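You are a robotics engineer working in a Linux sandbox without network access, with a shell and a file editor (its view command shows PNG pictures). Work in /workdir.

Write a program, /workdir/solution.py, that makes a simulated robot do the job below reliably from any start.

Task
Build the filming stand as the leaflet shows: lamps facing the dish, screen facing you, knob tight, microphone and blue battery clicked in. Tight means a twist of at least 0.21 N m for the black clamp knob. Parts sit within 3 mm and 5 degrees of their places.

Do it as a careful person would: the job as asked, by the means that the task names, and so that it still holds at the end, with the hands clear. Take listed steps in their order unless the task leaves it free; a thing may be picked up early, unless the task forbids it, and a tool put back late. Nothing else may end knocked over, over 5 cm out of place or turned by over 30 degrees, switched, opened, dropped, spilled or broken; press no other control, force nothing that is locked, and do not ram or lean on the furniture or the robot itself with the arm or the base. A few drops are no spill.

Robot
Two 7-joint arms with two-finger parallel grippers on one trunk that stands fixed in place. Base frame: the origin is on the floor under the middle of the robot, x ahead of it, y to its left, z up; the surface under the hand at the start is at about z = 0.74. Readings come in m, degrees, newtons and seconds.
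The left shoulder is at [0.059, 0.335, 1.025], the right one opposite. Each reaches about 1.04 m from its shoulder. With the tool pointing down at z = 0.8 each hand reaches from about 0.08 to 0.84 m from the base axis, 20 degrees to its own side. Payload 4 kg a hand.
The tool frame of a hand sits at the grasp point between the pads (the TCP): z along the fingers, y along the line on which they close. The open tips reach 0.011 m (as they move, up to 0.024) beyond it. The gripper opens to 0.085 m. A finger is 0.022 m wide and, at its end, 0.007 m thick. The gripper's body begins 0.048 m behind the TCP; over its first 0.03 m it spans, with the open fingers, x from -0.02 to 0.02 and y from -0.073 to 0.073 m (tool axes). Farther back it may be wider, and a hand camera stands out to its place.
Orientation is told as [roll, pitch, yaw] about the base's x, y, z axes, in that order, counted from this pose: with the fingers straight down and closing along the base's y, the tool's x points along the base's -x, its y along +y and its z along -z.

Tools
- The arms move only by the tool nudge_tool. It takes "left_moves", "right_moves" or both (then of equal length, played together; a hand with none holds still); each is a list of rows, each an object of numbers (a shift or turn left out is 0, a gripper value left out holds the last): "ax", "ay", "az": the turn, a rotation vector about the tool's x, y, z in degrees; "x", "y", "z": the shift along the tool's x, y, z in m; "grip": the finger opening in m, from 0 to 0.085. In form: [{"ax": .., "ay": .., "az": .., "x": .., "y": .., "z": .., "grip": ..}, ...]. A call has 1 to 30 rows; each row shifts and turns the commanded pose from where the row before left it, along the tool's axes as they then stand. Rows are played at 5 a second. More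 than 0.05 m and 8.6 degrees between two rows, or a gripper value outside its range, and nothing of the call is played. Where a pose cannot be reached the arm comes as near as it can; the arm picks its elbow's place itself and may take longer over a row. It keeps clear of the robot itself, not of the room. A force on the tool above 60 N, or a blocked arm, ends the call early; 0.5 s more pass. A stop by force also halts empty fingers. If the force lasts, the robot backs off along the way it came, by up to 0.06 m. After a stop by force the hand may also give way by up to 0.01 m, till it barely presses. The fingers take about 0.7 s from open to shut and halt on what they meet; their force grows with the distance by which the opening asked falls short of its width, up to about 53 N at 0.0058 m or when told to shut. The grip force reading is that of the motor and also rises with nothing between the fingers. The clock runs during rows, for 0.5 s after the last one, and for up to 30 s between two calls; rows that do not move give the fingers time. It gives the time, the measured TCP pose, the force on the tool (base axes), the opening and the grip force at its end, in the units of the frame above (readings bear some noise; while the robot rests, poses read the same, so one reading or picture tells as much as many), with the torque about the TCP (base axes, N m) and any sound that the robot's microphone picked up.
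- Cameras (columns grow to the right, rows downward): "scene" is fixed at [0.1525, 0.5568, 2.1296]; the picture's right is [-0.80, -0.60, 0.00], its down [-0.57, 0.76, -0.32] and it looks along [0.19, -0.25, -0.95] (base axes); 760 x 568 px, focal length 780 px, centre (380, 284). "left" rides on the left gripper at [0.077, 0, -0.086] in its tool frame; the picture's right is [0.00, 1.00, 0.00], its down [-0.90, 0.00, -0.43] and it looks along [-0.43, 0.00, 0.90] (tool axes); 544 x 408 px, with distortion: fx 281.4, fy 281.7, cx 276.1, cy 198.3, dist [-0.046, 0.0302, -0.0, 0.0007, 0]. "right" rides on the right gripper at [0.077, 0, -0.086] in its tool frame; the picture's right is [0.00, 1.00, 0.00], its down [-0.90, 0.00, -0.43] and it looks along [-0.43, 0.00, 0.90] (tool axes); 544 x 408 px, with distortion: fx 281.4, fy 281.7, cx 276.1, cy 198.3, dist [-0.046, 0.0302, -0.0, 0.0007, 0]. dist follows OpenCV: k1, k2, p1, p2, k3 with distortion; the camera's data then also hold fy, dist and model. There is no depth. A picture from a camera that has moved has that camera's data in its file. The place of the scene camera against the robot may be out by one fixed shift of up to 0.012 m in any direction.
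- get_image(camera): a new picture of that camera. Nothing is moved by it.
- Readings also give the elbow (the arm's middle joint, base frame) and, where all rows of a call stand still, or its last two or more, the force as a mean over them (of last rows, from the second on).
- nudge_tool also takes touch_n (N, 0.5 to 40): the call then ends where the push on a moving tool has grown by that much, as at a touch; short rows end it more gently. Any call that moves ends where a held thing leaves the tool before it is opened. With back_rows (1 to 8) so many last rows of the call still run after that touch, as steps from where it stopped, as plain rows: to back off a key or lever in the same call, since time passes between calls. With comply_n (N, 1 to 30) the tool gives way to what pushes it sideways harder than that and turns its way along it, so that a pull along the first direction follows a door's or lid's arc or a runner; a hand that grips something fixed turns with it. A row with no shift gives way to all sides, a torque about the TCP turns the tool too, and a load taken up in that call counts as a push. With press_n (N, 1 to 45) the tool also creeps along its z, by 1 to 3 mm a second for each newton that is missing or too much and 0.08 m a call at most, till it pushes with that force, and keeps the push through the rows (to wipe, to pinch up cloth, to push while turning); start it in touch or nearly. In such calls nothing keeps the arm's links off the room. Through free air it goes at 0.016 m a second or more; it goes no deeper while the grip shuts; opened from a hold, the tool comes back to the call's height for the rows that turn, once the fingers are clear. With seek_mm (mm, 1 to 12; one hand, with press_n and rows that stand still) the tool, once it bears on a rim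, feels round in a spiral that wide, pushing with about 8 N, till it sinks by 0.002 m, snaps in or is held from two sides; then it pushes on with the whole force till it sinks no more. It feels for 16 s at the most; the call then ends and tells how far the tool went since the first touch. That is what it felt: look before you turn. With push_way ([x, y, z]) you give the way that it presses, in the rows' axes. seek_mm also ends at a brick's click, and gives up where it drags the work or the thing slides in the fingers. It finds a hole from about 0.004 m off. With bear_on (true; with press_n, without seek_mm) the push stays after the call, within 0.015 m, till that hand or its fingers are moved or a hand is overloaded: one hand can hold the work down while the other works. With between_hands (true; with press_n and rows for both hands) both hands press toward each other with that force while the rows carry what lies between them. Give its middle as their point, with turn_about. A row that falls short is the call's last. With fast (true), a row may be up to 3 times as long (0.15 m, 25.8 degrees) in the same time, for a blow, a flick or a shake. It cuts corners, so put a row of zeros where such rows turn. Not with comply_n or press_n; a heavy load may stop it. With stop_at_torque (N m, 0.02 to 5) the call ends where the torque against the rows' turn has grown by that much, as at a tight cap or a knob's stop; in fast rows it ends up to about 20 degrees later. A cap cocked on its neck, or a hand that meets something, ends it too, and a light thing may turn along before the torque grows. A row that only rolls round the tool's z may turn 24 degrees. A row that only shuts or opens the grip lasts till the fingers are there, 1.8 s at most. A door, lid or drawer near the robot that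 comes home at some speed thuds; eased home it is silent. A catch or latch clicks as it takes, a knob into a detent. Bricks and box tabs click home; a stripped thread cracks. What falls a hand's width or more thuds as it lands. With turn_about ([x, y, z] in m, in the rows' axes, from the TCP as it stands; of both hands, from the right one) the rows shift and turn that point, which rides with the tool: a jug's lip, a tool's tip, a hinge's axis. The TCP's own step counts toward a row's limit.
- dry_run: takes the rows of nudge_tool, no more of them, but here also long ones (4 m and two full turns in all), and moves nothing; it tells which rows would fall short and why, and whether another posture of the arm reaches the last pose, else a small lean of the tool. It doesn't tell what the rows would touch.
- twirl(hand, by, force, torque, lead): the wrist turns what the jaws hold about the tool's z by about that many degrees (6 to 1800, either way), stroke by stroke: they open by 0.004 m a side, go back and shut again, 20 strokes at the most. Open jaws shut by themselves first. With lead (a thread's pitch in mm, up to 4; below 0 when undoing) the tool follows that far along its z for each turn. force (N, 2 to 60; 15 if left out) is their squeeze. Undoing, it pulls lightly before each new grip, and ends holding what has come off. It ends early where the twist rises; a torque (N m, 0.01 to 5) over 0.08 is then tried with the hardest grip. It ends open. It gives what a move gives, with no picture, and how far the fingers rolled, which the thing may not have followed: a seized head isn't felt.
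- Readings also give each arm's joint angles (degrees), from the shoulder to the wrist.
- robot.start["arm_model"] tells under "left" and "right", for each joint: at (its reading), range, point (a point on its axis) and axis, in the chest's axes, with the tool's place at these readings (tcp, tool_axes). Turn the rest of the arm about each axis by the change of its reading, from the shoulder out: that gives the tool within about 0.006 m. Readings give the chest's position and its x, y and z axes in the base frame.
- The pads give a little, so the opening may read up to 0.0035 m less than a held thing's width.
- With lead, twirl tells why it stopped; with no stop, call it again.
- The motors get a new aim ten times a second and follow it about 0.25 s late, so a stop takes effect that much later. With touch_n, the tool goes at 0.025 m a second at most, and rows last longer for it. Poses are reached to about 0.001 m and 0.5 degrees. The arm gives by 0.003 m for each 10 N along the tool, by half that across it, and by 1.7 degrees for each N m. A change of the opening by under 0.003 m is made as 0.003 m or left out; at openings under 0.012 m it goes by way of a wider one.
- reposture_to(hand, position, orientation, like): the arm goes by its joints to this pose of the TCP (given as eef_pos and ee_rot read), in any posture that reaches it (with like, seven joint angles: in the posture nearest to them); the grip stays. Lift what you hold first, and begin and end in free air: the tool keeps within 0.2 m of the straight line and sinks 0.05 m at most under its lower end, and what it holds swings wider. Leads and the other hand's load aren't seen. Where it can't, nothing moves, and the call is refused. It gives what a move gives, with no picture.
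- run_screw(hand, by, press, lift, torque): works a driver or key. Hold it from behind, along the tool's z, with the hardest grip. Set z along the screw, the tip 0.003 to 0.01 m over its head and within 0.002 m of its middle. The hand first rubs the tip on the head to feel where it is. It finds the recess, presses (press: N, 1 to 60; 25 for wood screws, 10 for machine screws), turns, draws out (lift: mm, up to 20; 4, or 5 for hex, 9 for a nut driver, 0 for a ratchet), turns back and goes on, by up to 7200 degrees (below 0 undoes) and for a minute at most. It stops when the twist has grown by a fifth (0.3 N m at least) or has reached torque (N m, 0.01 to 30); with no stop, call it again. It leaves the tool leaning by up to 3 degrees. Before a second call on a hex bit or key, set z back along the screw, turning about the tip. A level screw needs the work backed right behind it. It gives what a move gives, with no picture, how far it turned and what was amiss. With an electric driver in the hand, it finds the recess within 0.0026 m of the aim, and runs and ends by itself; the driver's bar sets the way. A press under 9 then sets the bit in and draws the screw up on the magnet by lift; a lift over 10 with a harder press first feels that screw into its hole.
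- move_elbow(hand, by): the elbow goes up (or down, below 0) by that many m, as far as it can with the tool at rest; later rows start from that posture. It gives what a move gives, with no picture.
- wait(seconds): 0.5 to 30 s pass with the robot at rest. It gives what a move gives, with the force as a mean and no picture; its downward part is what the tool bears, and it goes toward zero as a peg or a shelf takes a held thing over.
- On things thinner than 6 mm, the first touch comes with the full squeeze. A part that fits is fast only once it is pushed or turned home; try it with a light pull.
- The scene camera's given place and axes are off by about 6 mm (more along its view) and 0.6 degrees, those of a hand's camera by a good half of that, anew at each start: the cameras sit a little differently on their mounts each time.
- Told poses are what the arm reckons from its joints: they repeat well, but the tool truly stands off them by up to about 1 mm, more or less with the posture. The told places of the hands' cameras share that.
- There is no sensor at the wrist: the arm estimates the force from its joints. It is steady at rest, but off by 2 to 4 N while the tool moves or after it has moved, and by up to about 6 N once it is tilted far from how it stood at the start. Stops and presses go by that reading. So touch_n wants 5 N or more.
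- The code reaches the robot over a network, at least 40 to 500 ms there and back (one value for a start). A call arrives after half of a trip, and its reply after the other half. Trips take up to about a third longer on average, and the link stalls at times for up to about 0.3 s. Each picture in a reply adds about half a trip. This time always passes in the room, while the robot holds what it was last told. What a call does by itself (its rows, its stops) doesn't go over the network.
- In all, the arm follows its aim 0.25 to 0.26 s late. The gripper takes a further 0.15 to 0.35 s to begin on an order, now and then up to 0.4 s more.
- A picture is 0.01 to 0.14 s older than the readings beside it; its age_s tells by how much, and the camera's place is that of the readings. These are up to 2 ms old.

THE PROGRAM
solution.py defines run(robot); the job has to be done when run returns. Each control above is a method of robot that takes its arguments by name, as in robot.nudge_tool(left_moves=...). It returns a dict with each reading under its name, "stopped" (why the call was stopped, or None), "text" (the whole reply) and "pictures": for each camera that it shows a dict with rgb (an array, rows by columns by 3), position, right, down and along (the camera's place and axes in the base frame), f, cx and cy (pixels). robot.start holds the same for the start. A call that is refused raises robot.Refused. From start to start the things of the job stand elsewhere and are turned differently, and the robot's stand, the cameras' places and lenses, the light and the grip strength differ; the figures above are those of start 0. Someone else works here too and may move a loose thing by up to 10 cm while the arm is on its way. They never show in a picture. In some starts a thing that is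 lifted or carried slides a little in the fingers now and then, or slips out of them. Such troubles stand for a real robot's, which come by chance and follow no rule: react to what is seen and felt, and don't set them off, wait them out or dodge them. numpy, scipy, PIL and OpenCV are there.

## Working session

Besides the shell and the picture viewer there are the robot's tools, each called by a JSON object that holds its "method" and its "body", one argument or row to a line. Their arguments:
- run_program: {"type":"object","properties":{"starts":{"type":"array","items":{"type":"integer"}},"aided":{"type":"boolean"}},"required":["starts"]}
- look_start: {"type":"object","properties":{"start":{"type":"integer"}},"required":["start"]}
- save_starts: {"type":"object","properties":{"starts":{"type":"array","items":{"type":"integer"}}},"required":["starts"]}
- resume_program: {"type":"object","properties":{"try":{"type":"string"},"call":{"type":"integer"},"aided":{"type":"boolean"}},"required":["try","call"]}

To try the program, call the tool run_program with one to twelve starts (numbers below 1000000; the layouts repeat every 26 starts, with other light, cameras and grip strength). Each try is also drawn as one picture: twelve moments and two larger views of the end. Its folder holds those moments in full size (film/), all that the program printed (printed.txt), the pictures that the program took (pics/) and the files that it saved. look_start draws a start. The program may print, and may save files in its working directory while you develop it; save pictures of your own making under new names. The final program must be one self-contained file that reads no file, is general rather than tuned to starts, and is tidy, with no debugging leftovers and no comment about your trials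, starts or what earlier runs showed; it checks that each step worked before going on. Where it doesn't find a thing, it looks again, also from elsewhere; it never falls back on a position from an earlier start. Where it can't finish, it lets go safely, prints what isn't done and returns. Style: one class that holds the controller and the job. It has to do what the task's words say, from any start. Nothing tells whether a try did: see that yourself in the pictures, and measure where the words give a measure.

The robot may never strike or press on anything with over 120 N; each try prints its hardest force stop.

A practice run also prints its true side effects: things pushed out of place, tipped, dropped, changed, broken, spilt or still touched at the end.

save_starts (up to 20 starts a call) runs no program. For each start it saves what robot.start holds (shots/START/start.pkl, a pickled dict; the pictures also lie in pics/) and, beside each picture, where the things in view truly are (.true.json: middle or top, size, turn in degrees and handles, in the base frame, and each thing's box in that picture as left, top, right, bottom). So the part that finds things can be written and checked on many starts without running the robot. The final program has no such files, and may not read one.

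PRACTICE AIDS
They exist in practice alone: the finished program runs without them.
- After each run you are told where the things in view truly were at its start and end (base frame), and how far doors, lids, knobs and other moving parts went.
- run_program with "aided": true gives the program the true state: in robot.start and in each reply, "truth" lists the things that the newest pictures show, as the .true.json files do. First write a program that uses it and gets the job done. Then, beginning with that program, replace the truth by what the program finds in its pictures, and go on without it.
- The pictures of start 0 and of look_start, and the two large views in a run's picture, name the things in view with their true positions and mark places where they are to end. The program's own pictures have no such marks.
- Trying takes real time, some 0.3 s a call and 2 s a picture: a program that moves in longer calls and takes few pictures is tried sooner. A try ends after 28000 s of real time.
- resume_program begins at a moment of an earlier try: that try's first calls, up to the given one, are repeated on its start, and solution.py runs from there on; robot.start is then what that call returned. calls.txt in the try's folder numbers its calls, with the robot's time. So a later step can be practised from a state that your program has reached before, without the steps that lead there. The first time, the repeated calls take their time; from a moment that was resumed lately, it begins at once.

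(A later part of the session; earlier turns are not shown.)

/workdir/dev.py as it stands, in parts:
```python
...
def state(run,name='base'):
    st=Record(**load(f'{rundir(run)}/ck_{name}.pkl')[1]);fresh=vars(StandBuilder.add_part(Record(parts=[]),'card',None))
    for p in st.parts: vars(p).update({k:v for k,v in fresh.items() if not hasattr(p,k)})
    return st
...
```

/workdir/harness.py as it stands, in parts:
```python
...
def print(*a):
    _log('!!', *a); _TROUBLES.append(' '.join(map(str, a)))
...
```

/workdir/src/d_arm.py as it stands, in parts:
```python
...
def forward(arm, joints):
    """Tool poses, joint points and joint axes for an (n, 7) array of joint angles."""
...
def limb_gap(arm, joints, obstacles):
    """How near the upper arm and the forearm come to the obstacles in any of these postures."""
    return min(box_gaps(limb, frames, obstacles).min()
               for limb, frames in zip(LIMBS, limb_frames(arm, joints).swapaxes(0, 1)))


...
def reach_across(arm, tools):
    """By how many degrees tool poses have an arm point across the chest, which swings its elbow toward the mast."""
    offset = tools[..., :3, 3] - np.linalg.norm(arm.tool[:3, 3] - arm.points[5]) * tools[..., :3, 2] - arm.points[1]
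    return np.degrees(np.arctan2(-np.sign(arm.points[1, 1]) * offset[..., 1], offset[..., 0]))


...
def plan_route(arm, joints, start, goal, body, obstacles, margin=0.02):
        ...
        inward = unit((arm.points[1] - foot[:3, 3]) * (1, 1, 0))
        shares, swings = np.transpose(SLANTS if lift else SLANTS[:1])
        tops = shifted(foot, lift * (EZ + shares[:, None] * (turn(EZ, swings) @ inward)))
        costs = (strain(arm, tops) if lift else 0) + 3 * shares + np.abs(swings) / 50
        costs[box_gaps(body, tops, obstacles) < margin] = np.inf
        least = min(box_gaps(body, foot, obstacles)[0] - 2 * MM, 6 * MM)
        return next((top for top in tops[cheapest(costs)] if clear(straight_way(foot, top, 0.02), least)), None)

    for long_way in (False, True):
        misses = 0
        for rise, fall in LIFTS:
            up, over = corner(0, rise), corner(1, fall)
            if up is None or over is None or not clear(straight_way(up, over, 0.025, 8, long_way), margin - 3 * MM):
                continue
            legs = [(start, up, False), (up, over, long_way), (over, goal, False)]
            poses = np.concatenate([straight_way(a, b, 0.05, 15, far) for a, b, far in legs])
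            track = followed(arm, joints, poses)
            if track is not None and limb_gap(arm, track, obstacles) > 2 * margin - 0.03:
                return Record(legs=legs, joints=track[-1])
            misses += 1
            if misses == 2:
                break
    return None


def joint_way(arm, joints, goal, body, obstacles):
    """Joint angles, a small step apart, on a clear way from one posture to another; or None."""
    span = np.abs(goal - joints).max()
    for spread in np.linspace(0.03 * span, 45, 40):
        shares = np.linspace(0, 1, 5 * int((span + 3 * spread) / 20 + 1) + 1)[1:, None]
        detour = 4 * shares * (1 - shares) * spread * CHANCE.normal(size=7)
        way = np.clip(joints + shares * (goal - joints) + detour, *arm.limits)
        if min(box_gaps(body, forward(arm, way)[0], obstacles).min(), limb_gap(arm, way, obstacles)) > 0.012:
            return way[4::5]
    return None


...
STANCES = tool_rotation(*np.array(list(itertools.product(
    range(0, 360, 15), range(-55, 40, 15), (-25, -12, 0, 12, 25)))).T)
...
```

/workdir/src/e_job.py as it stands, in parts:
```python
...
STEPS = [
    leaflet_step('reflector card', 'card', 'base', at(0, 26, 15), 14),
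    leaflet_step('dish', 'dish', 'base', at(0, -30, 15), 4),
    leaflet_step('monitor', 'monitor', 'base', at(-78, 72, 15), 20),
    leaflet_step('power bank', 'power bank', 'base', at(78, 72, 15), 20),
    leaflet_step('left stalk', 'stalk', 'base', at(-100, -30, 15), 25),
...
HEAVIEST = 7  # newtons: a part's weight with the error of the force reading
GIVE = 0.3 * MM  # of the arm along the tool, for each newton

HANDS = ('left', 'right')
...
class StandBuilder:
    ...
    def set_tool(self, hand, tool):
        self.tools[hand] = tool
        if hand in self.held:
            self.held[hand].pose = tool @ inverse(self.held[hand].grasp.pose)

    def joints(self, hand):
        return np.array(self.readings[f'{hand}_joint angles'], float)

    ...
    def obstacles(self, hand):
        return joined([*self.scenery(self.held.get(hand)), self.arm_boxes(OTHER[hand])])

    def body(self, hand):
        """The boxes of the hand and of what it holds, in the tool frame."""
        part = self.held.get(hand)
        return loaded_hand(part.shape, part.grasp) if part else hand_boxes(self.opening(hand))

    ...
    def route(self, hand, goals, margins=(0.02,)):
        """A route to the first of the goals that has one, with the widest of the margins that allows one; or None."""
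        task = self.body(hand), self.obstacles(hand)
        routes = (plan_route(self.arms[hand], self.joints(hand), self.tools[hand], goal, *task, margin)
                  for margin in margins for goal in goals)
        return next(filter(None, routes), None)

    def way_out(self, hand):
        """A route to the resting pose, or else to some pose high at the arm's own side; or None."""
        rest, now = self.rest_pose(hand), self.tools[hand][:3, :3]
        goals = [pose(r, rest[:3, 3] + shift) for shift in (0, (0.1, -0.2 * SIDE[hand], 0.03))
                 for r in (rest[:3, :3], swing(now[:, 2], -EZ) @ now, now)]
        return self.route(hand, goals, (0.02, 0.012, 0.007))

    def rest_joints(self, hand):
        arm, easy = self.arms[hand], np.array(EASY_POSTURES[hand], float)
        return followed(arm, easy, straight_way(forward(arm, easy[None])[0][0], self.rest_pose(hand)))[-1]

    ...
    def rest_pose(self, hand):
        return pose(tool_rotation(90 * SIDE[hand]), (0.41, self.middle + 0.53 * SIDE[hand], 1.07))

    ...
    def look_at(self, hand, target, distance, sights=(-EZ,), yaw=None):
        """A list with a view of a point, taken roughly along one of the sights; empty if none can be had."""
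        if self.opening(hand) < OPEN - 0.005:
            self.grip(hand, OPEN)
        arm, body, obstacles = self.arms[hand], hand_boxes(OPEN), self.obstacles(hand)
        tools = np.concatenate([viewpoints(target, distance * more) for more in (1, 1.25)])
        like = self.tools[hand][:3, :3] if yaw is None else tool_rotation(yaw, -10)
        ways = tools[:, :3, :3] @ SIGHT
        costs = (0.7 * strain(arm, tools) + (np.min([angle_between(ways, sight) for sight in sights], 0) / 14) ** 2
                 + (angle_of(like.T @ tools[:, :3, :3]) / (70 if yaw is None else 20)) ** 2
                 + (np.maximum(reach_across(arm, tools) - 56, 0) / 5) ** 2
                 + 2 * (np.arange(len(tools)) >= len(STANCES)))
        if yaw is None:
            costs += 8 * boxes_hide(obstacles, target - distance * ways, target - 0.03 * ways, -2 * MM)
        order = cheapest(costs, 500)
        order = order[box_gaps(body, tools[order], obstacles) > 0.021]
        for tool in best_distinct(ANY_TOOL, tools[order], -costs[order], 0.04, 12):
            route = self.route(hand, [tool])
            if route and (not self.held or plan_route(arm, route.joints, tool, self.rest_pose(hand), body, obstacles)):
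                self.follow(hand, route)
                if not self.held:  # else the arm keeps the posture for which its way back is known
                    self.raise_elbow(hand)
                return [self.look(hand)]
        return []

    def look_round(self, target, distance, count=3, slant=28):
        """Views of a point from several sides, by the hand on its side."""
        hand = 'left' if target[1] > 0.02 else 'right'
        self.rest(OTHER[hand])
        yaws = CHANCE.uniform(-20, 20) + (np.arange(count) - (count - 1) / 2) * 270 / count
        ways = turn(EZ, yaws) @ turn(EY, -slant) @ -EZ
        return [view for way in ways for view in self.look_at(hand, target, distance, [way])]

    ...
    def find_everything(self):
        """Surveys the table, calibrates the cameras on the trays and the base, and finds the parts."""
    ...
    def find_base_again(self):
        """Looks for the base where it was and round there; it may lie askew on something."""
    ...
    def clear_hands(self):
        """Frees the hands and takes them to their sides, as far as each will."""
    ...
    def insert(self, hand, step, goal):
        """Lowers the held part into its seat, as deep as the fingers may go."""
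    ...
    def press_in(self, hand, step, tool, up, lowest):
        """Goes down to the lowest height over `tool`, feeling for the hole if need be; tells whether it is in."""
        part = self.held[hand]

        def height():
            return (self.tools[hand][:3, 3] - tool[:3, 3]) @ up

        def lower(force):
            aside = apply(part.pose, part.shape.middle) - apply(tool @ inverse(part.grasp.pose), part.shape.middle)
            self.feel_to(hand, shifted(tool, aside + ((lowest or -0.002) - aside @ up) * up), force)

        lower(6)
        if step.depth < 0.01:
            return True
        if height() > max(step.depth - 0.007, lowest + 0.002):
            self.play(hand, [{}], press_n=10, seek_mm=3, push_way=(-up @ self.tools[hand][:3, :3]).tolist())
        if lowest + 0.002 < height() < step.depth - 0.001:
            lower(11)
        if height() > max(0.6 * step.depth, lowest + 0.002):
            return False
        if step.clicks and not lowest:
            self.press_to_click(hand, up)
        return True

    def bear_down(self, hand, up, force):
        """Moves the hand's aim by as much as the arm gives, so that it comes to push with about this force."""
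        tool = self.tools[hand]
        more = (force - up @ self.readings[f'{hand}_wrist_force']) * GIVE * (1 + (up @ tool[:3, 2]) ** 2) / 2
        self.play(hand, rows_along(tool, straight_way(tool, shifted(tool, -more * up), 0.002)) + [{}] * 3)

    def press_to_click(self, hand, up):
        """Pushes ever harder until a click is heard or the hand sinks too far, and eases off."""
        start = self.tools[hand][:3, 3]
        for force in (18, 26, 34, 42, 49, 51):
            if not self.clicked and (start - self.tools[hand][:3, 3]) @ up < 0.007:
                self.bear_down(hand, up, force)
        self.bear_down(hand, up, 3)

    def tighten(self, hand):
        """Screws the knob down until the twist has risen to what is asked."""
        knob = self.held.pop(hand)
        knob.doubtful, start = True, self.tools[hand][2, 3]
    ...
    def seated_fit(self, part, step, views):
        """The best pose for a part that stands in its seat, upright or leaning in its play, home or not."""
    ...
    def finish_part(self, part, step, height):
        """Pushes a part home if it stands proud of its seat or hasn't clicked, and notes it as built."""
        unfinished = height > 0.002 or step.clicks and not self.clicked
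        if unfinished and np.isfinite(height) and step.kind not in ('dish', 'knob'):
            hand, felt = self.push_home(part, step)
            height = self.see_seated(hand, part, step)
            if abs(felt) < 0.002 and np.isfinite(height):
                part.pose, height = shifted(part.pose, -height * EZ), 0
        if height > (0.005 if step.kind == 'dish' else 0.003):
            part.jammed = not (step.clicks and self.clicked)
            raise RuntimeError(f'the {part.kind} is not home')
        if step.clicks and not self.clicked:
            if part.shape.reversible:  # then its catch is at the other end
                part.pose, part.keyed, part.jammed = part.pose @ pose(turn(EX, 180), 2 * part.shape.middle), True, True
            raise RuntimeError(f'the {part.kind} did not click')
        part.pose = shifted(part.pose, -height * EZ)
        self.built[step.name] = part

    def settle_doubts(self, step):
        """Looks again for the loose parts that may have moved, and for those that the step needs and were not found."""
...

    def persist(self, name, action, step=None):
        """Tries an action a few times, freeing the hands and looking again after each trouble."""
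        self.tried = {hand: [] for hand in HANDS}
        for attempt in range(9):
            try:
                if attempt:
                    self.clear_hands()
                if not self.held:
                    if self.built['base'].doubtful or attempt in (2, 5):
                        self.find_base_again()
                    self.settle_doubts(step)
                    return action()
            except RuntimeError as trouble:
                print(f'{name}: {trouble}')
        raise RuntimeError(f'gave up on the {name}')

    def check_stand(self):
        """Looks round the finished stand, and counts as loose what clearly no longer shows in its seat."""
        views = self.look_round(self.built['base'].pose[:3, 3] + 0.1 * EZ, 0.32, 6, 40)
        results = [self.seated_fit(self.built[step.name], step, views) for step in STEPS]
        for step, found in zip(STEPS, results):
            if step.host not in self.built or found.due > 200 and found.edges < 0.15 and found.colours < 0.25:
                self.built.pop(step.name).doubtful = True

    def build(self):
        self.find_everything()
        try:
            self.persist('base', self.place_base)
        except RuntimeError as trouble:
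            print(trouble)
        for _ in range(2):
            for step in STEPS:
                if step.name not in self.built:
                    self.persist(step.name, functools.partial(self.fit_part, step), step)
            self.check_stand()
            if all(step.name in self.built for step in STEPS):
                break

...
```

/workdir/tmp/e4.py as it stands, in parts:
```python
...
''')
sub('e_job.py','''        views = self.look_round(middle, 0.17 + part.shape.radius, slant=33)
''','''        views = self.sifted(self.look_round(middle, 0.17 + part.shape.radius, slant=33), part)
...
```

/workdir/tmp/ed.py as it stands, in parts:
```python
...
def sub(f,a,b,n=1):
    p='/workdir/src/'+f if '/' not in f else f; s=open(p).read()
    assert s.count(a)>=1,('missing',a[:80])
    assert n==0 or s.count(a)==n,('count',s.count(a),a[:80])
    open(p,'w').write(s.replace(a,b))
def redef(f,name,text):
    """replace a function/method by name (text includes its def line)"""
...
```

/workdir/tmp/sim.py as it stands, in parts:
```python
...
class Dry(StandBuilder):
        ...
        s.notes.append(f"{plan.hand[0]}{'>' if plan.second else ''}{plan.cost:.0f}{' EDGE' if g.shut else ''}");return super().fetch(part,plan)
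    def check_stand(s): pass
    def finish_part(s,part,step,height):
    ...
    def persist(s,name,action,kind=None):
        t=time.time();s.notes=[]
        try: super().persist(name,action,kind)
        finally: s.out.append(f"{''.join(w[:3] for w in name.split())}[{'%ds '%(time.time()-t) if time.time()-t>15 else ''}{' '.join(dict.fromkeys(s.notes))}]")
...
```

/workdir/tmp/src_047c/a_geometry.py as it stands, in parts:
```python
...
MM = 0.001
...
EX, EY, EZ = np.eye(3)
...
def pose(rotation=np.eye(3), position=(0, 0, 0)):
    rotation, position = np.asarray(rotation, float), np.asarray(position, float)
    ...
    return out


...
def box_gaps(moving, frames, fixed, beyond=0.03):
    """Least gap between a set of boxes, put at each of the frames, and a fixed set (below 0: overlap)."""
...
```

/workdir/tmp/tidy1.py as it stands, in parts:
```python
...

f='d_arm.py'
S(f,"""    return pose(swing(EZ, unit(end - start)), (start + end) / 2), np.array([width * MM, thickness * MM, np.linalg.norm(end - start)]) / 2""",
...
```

```bash
cd /workdir && cp -r src tmp/src_048 && cat > tmp/e1.py <<'E'
from ed import *
redef('e_job.py','press_to_click','''
    def press_to_click(self, hand, up):
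        """Pushes ever harder until a click is heard or the hand sinks too far, and eases off."""
        start = self.tools[hand][:3, 3]
        for _ in range(12):
            push = up @ self.readings[f'{hand}_wrist_force']
            if self.clicked or push > FIRMEST or (start - self.tools[hand][:3, 3]) @ up > 0.007:
                break
            self.bear_down(hand, up, min(push + 18, FIRMEST + 7))
        self.bear_down(hand, up, 3)
''')
sub('e_job.py',"GIVE = 0.3 * MM ","FIRMEST = 48  # newtons: a little more than the stiffest catch takes\nGIVE = 0.3 * MM ")
sub('e_job.py',"            part.jammed = not (step.clicks and self.clicked)\n","            part.jammed = not step.clicks  # a part that is half in its catch would pull its host out with it\n")
redef('e_job.py','persist','''
    def persist(self, name, action, step=None):
        """Tries an action a few times, looking again after each trouble; tells whether it got done."""
        self.tried = {hand: [] for hand in HANDS}
        for attempt in range(9):
            try:
                if not self.held:
                    if self.built['base'].doubtful or attempt in (2, 5):
                        self.find_base_again()
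                    self.settle_doubts(step)
                    action()
                    return True
            except RuntimeError as trouble:
                print(f'{name}: {trouble}')
            self.clear_hands()
        return False
''')
redef('e_job.py','check_stand','''
    def check_stand(self):
        """Looks round the stand and tells whether all holds; what clearly has left its seat counts as loose again."""
        views = self.look_round(self.built['base'].pose[:3, 3] + 0.1 * EZ, 0.32, 6, 40)
        steps = [step for step in STEPS if step.name in self.built]
        results = [self.seated_fit(self.built[step.name], step, views) for step in steps]
        for step, found in zip(steps, results):
            if step.host not in self.built or found.due > 200 and found.edges < 0.15 and found.colours < 0.25:
                self.built.pop(step.name).doubtful = True
        return all(step.name in self.built for step in steps)
''')
redef('e_job.py','build','''
    def build(self):
        self.find_everything()
        self.persist('base', self.place_base)
        for _ in range(3):
            for step in [step for step in STEPS if step.name not in self.built]:
                if not self.persist(step.name, functools.partial(self.fit_part, step), step):
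                    break
            if self.held or self.check_stand():
                break
''')
sub('e_job.py',"""                 + (np.maximum(reach_across(arm, tools) - 56, 0) / 5) ** 2
                 + 2 * (np.arange(len(tools)) >= len(STANCES)))
""","""                 + 2 * (np.arange(len(tools)) >= len(STANCES)))
        costs[reach_across(arm, tools) > 59] = np.inf
""")
sub('d_arm.py',"""    for long_way in (False, True):
        misses = 0
""","""    room = min(2 * margin - 0.03, limb_gap(arm, joints[None], obstacles) - 0.02 + margin)
    for long_way in (False, True):
        misses = 0
""")
sub('d_arm.py',"limb_gap(arm, track, obstacles) > 2 * margin - 0.03:","limb_gap(arm, track, obstacles) > room:")
sub('d_arm.py',"""    span = np.abs(goal - joints).max()
""","""    span, room = np.abs(goal - joints).max(), min(0.012, limb_gap(arm, joints[None], obstacles) - 0.005)
""")
sub('d_arm.py',"if min(box_gaps(body, forward(arm, way)[0], obstacles).min(), limb_gap(arm, way, obstacles)) > 0.012:","if box_gaps(body, forward(arm, way)[0], obstacles).min() > 0.012 and limb_gap(arm, way, obstacles) > room:")
E
cd tmp && python e1.py && cd .. && cat > tmp/dl.py <<'E'
import sys; sys.path.insert(0,'/workdir')
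from sim import *
import re,warnings; warnings.filterwarnings('ignore')
for run,h,qs,ql in (('048_start73','right',[[-52,-36,-88,113,-17,33,1],[-47,-33,-80,105,-13,44,1]],[38,38,-9,62,16,91,46]),('048_start33','left',[[-58,-41,-81,133,-107,19,-100]],None),('048_start62','left',[[-67,-29,-105,127,-9,19,-39]],None)):
  for q in qs:
    b=Dry(state(run,'blue_battery'));b.out=[]
    q=np.array(q,float);b.readings[h+'_joint angles']=q;b.readings[h+'_width']=.085;b.set_tool(h,forward(b.arms[h],q[None])[0][0])
    if ql: ql=np.array(ql,float);b.readings['left_joint angles']=ql;b.set_tool('left',forward(b.arms['left'],ql[None])[0][0])
    r=b.way_out(h)
    print(run,'limb gap',limb_gap(b.arms[h],q[None],b.obstacles(h)),'body',box_gaps(b.body(h),b.tools[h],b.obstacles(h)),'route',b.route(h,[b.rest_pose(h)],(.02,.015)) is not None,'way out',r and r.joints.round(),'joint way',joint_way(b.arms[h],q,b.rest_joints(h),b.body(h),b.obstacles(h)) is not None)
E
echo old; SRC=/workdir/tmp/src_048 python tmp/dl.py; echo new; python tmp/dl.py
```

```text
old
048_start73 limb gap -0.06664997087525555 body [0.02] route False way out None joint way False
new
048_start73 limb gap -0.06664997087525555 body [0.02] route True way out [-33.  11.  -9.  90.   2.  79. 114.] joint way TrueTraceback (most recent call last):
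  File "/workdir/tmp/dl.py", line 8, in <module>
    if ql: ql=np.array(ql,float);b.readings['left_joint angles']=ql;b.set_tool('left',forward(b.arms['left'],ql[None])[0][0])
       ^^
ValueError: The truth value of an array with more than one element is ambiguous. Use a.any() or a.all()
Traceback (most recent call last):
  File "/workdir/tmp/dl.py", line 8, in <module>
    if ql: ql=np.array(ql,float);b.readings['left_joint angles']=ql;b.set_tool('left',forward(b.arms['left'],ql[None])[0][0])
       ^^
ValueError: The truth value of an array with more than one element is ambiguous. Use a.any() or a.all()
```

```bash
cd /workdir && sed -i 's/if ql: ql/if ql is not None: ql/' tmp/dl.py && echo old && SRC=/workdir/tmp/src_048 python tmp/dl.py; echo new; python tmp/dl.py; grep "=====" runs/048_start29/log.txt | tail -2;  grep "=====" runs/048_start73/log.txt | tail -1; cat build.py; (cd tmp; nohup python sim3.py 048_start73 048_start33 048_start62 048_start29 044_start167 044_start154 044_start155 044_start156 044_start158 044_start160 > s3a.txt 2>&1 &) ; (cd tmp; SRC=/workdir/tmp/src_048 nohup python sim3.py 048_start73 048_start33 048_start62 048_start29 044_start167 044_start154 044_start155 044_start156 044_start158 044_start160 > s3b.txt 2>&1 &)
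```

```text
old
048_start73 limb gap -0.06664997087525555 body [0.02] route False way out None joint way False
048_start73 limb gap -0.051030777690134664 body [0.02] route False way out None joint way False
048_start33 limb gap -0.0930210468433293 body [0.03] route False way out None joint way False
048_start62 limb gap -0.045818734660361626 body [0.03] route False way out None joint way False
new
048_start73 limb gap -0.06664997087525555 body [0.02] route True way out [-33.  11.  -9.  90.   2.  79. 114.] joint way True
048_start73 limb gap -0.051030777690134664 body [0.02] route True way out [-29.  11.  -4.  90.   1.  79. 115.] joint way True
048_start33 limb gap -0.0930210468433293 body [0.03] route True way out [-48.  16. -21.  85.   6.  81. 117.] joint way True
048_start62 limb gap -0.045818734660361626 body [0.03] route True way out [  6. -11.  44. 120. -21.  42.  52.] joint way True
===== windshield after call 891 t=1911 real=2185
===== blue battery after call 927 t=1998 real=2301
===== blue battery after call 691 t=1392 real=1736
"""python build.py [final] [resume=ck.pkl] [stop=name]"""
import glob,sys,re
text=''.join(open(f).read() for f in sorted(glob.glob('/workdir/src/*.py')))
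o=dict(a.split('=') for a in sys.argv[1:] if '=' in a)
if 'final' not in sys.argv:
    r=o.get('resume'); r=r and '/workdir/'+r
    text+=f"\n\n_RESUME={r!r}\n_STOP={o.get('stop')!r}\n"+open('/workdir/harness.py').read()
    if 'stage' in sys.argv: text+=open('/workdir/stage.py').read()
    if r:
        name=r.split('ck_')[-1][:-4].replace('_',' ')
        print([l for l in open(r.rsplit('/',1)[0]+'/log.txt') if l.startswith('===== '+name+' after')])
open('/workdir/solution.py','w').write(text);compile(text,'solution.py','exec');print(len(text.split('\n')),'lines')
```

```bash
cd /workdir && sleep 420; cat tmp/s3a.txt tmp/s3b.txt | grep -v "^blue battery: flip\|^The filming"
```

```text
Not done: power bank, left stalk, right stalk, left lamp, right lamp, left diffuser, right diffuser, left lamp battery, right lamp battery, column, boom, knob, microphone, camera, windshield, blue battery
== 048_start73 [0, 0, 0, 0, 0] clock 102 []
Not done: power bank, left stalk, right stalk, left lamp, right lamp, left diffuser, right diffuser, left lamp battery, right lamp battery, column, boom, knob, microphone, camera, windshield, blue battery
== 048_start33 [0, 0, 1, 0, 0] clock 196 []
Not done: power bank, left stalk, right stalk, left lamp, right lamp, left diffuser, right diffuser, left lamp battery, right lamp battery, column, boom, knob, microphone, camera, windshield, blue battery
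== 048_start62 [0, 0, 1, 0, 0] clock 233 []
Not done: power bank, left stalk, right stalk, left lamp, right lamp, left diffuser, right diffuser, left lamp battery, right lamp battery, column, boom, knob, microphone, camera, windshield, blue battery
== 048_start29 [0, 0, 1, 0, 0] clock 179 []
Not done: power bank, left stalk, right stalk, left lamp, right lamp, left diffuser, right diffuser, left lamp battery, right lamp battery, column, boom, knob, microphone, camera, windshield, blue battery
== 044_start167 [0, 0, 0, 0, 0] clock 102 []
Not done: power bank, left stalk, right stalk, left lamp, right lamp, left diffuser, right diffuser, left lamp battery, right lamp battery, column, boom, knob, microphone, camera, windshield, blue battery
== 044_start154 [0, 0, 1, 0, 0] clock 191 []
Not done: power bank, left stalk, right stalk, left lamp, right lamp, left diffuser, right diffuser, left lamp battery, right lamp battery, column, boom, knob, microphone, camera, windshield, blue battery
== 044_start155 [0, 0, 1, 0, 0] clock 196 []
Not done: power bank, left stalk, right stalk, left lamp, right lamp, left diffuser, right diffuser, left lamp battery, right lamp battery, column, boom, knob, microphone, camera, windshield, blue battery
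== 044_start156 [0, 0, 0, 0, 0] clock 101 []
Not done: power bank, left stalk, right stalk, left lamp, right lamp, left diffuser, right diffuser, left lamp battery, right lamp battery, column, boom, knob, microphone, camera, windshield, blue battery
== 044_start158 [0, 0, 0, 0, 0] clock 98 []
Not done: power bank, left stalk, right stalk, left lamp, right lamp, left diffuser, right diffuser, left lamp battery, right lamp battery, column, boom, knob, microphone, camera, windshield, blue battery
== 044_start160 [0, 0, 1, 0, 0] clock 224 []
SUM short,noview,repo,aside,pass [0 0 6 0 0] x [27.   28.74 30.45 31.   33.25 36.5 ] gap [(0.1, 0), (0.13, 0), (0.16, 1), (0.2, 6)] bearing [(55, 13), (60, 0), (65, 0), (70, 0)]
== 048_start73 [1, 1, 2, 0, 4] clock 906 ['powban[l>5 SHORTlq4:follow REPOSTURE x41]', 'win[r5 EDGE NOVIEW]']
== 048_start33 [0, 0, 3, 2, 2] clock 1024 []
== 048_start62 [0, 0, 1, 0, 2] clock 917 ['leflam[r0 x26]']
== 048_start29 [0, 0, 1, 0, 4] clock 880 ['leflambat[l2 x26]']
== 044_start167 [0, 0, 0, 0, 2] clock 732 []
== 044_start154 [0, 0, 3, 0, 2] clock 933 []
== 044_start155 [0, 0, 1, 0, 3] clock 862 ['lefsta[l0 x24]', 'leflam[r1 x17]']
== 044_start156 [0, 0, 1, 0, 3] clock 875 ['lefsta[l0 x26]']
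== 044_start158 [0, 0, 0, 1, 3] clock 761 ['lefsta[l0 x23]', 'leflam[r3 x25]', 'riglambat[r1 x11]']
== 044_start160 [0, 0, 1, 0, 3] clock 883 []
SUM short,noview,repo,aside,pass [ 1  1 13  3 28] x [11.   24.94 29.   31.   37.   46.  ] gap [(0.1, 0), (0.13, 0), (0.16, 1), (0.2, 10)] bearing [(55, 119), (60, 37), (65, 5), (70, 0)]
```

```bash
cd /workdir && sed -i 's/try: super().persist(name,action,kind)/try: return super().persist(name,action,kind)/; s/def check_stand(s): pass/def check_stand(s): return True/' tmp/sim.py && cd tmp && (python sim3.py 048_start73 048_start33 048_start62 048_start29 044_start167 > s3a.txt 2>&1 & python sim3.py 044_start154 044_start155 044_start156 044_start158 044_start160 > s3b.txt 2>&1; wait); cat s3a.txt s3b.txt | grep -v "^blue battery: flip\|^The filming"
```

```text
== 048_start73 [3, 1, 0, 0, 4] clock 807 ['powban[l>5 SHORTrq6:shift_to SHORTrq6:feel_to SHORTrq6:grip x36]', 'win[r5 EDGE NOVIEW]']
== 048_start33 [0, 0, 1, 2, 2] clock 865 []
== 048_start62 [0, 0, 1, 0, 2] clock 916 ['leflam[r0 x26]']
== 048_start29 [0, 0, 1, 0, 4] clock 879 ['leflambat[l2 x26]', 'blubat[r>7 x57 l>6 x12]']
== 044_start167 [0, 0, 0, 0, 2] clock 732 []
SUM short,noview,repo,aside,pass [ 3  1  3  2 14] x [12.   26.   30.   33.   36.25 48.  ] gap [(0.1, 0), (0.13, 0), (0.16, 0), (0.2, 8)] bearing [(55, 54), (60, 9), (65, 1), (70, 0)]
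== 044_start154 [0, 0, 3, 0, 2] clock 919 []
== 044_start155 [0, 0, 2, 0, 3] clock 897 ['lefsta[l0 x24]', 'leflam[r1 x17]']
== 044_start156 [0, 0, 2, 0, 3] clock 992 ['lefsta[l0 x26]']
== 044_start158 [0, 0, 0, 1, 3] clock 760 ['lefsta[l0 x23]', 'leflam[r3 x25]', 'leflambat[l1 x9]', 'riglambat[r1 x11]', 'blubat[r1 aside blue battery r>7 x42 l>7 x23]']
== 044_start160 [0, 0, 2, 0, 3] clock 945 []
SUM short,noview,repo,aside,pass [ 0  0  9  1 14] x [ 9.   16.88 23.95 29.8  33.   41.5 ] gap [(0.1, 0), (0.13, 0), (0.16, 1), (0.2, 3)] bearing [(55, 52), (60, 9), (65, 0), (70, 0)]
```

```bash
cd /workdir && grep -n "def across_sight" -A12 src/*.py; python build.py
```

```text
src/c_z_search.py:410:def across_sight(views, point):
src/c_z_search.py-411-    """A matrix that takes out of a change of pose what the views can't tell: for one view, a shift along it."""
src/c_z_search.py-412-    sight = np.r_[0, 0, 0, unit(point - views[0].camera[:3, 3])] * (len(views) == 1)
src/c_z_search.py-413-    return np.eye(6) - np.outer(sight, sight)
src/c_z_search.py-414-
src/c_z_search.py-415-
src/c_z_search.py-416-def refitted(shape, t, views, known, belief, sizes, freedom, about=None):
src/c_z_search.py-417-    """A pose measured anew: the fit from where it was, unless a search so many metres round it does clearly better."""
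src/c_z_search.py-418-    def result(start, slide=0):
src/c_z_search.py-419-        found = judged(shape, fitted(shape, start, views, known, belief, slide, about=about), views, known)
src/c_z_search.py-420-        found.moved = pose_distances(shape, found.pose[None], t)[0]
src/c_z_search.py-421-        return found
src/c_z_search.py-422-
3093 lines
```

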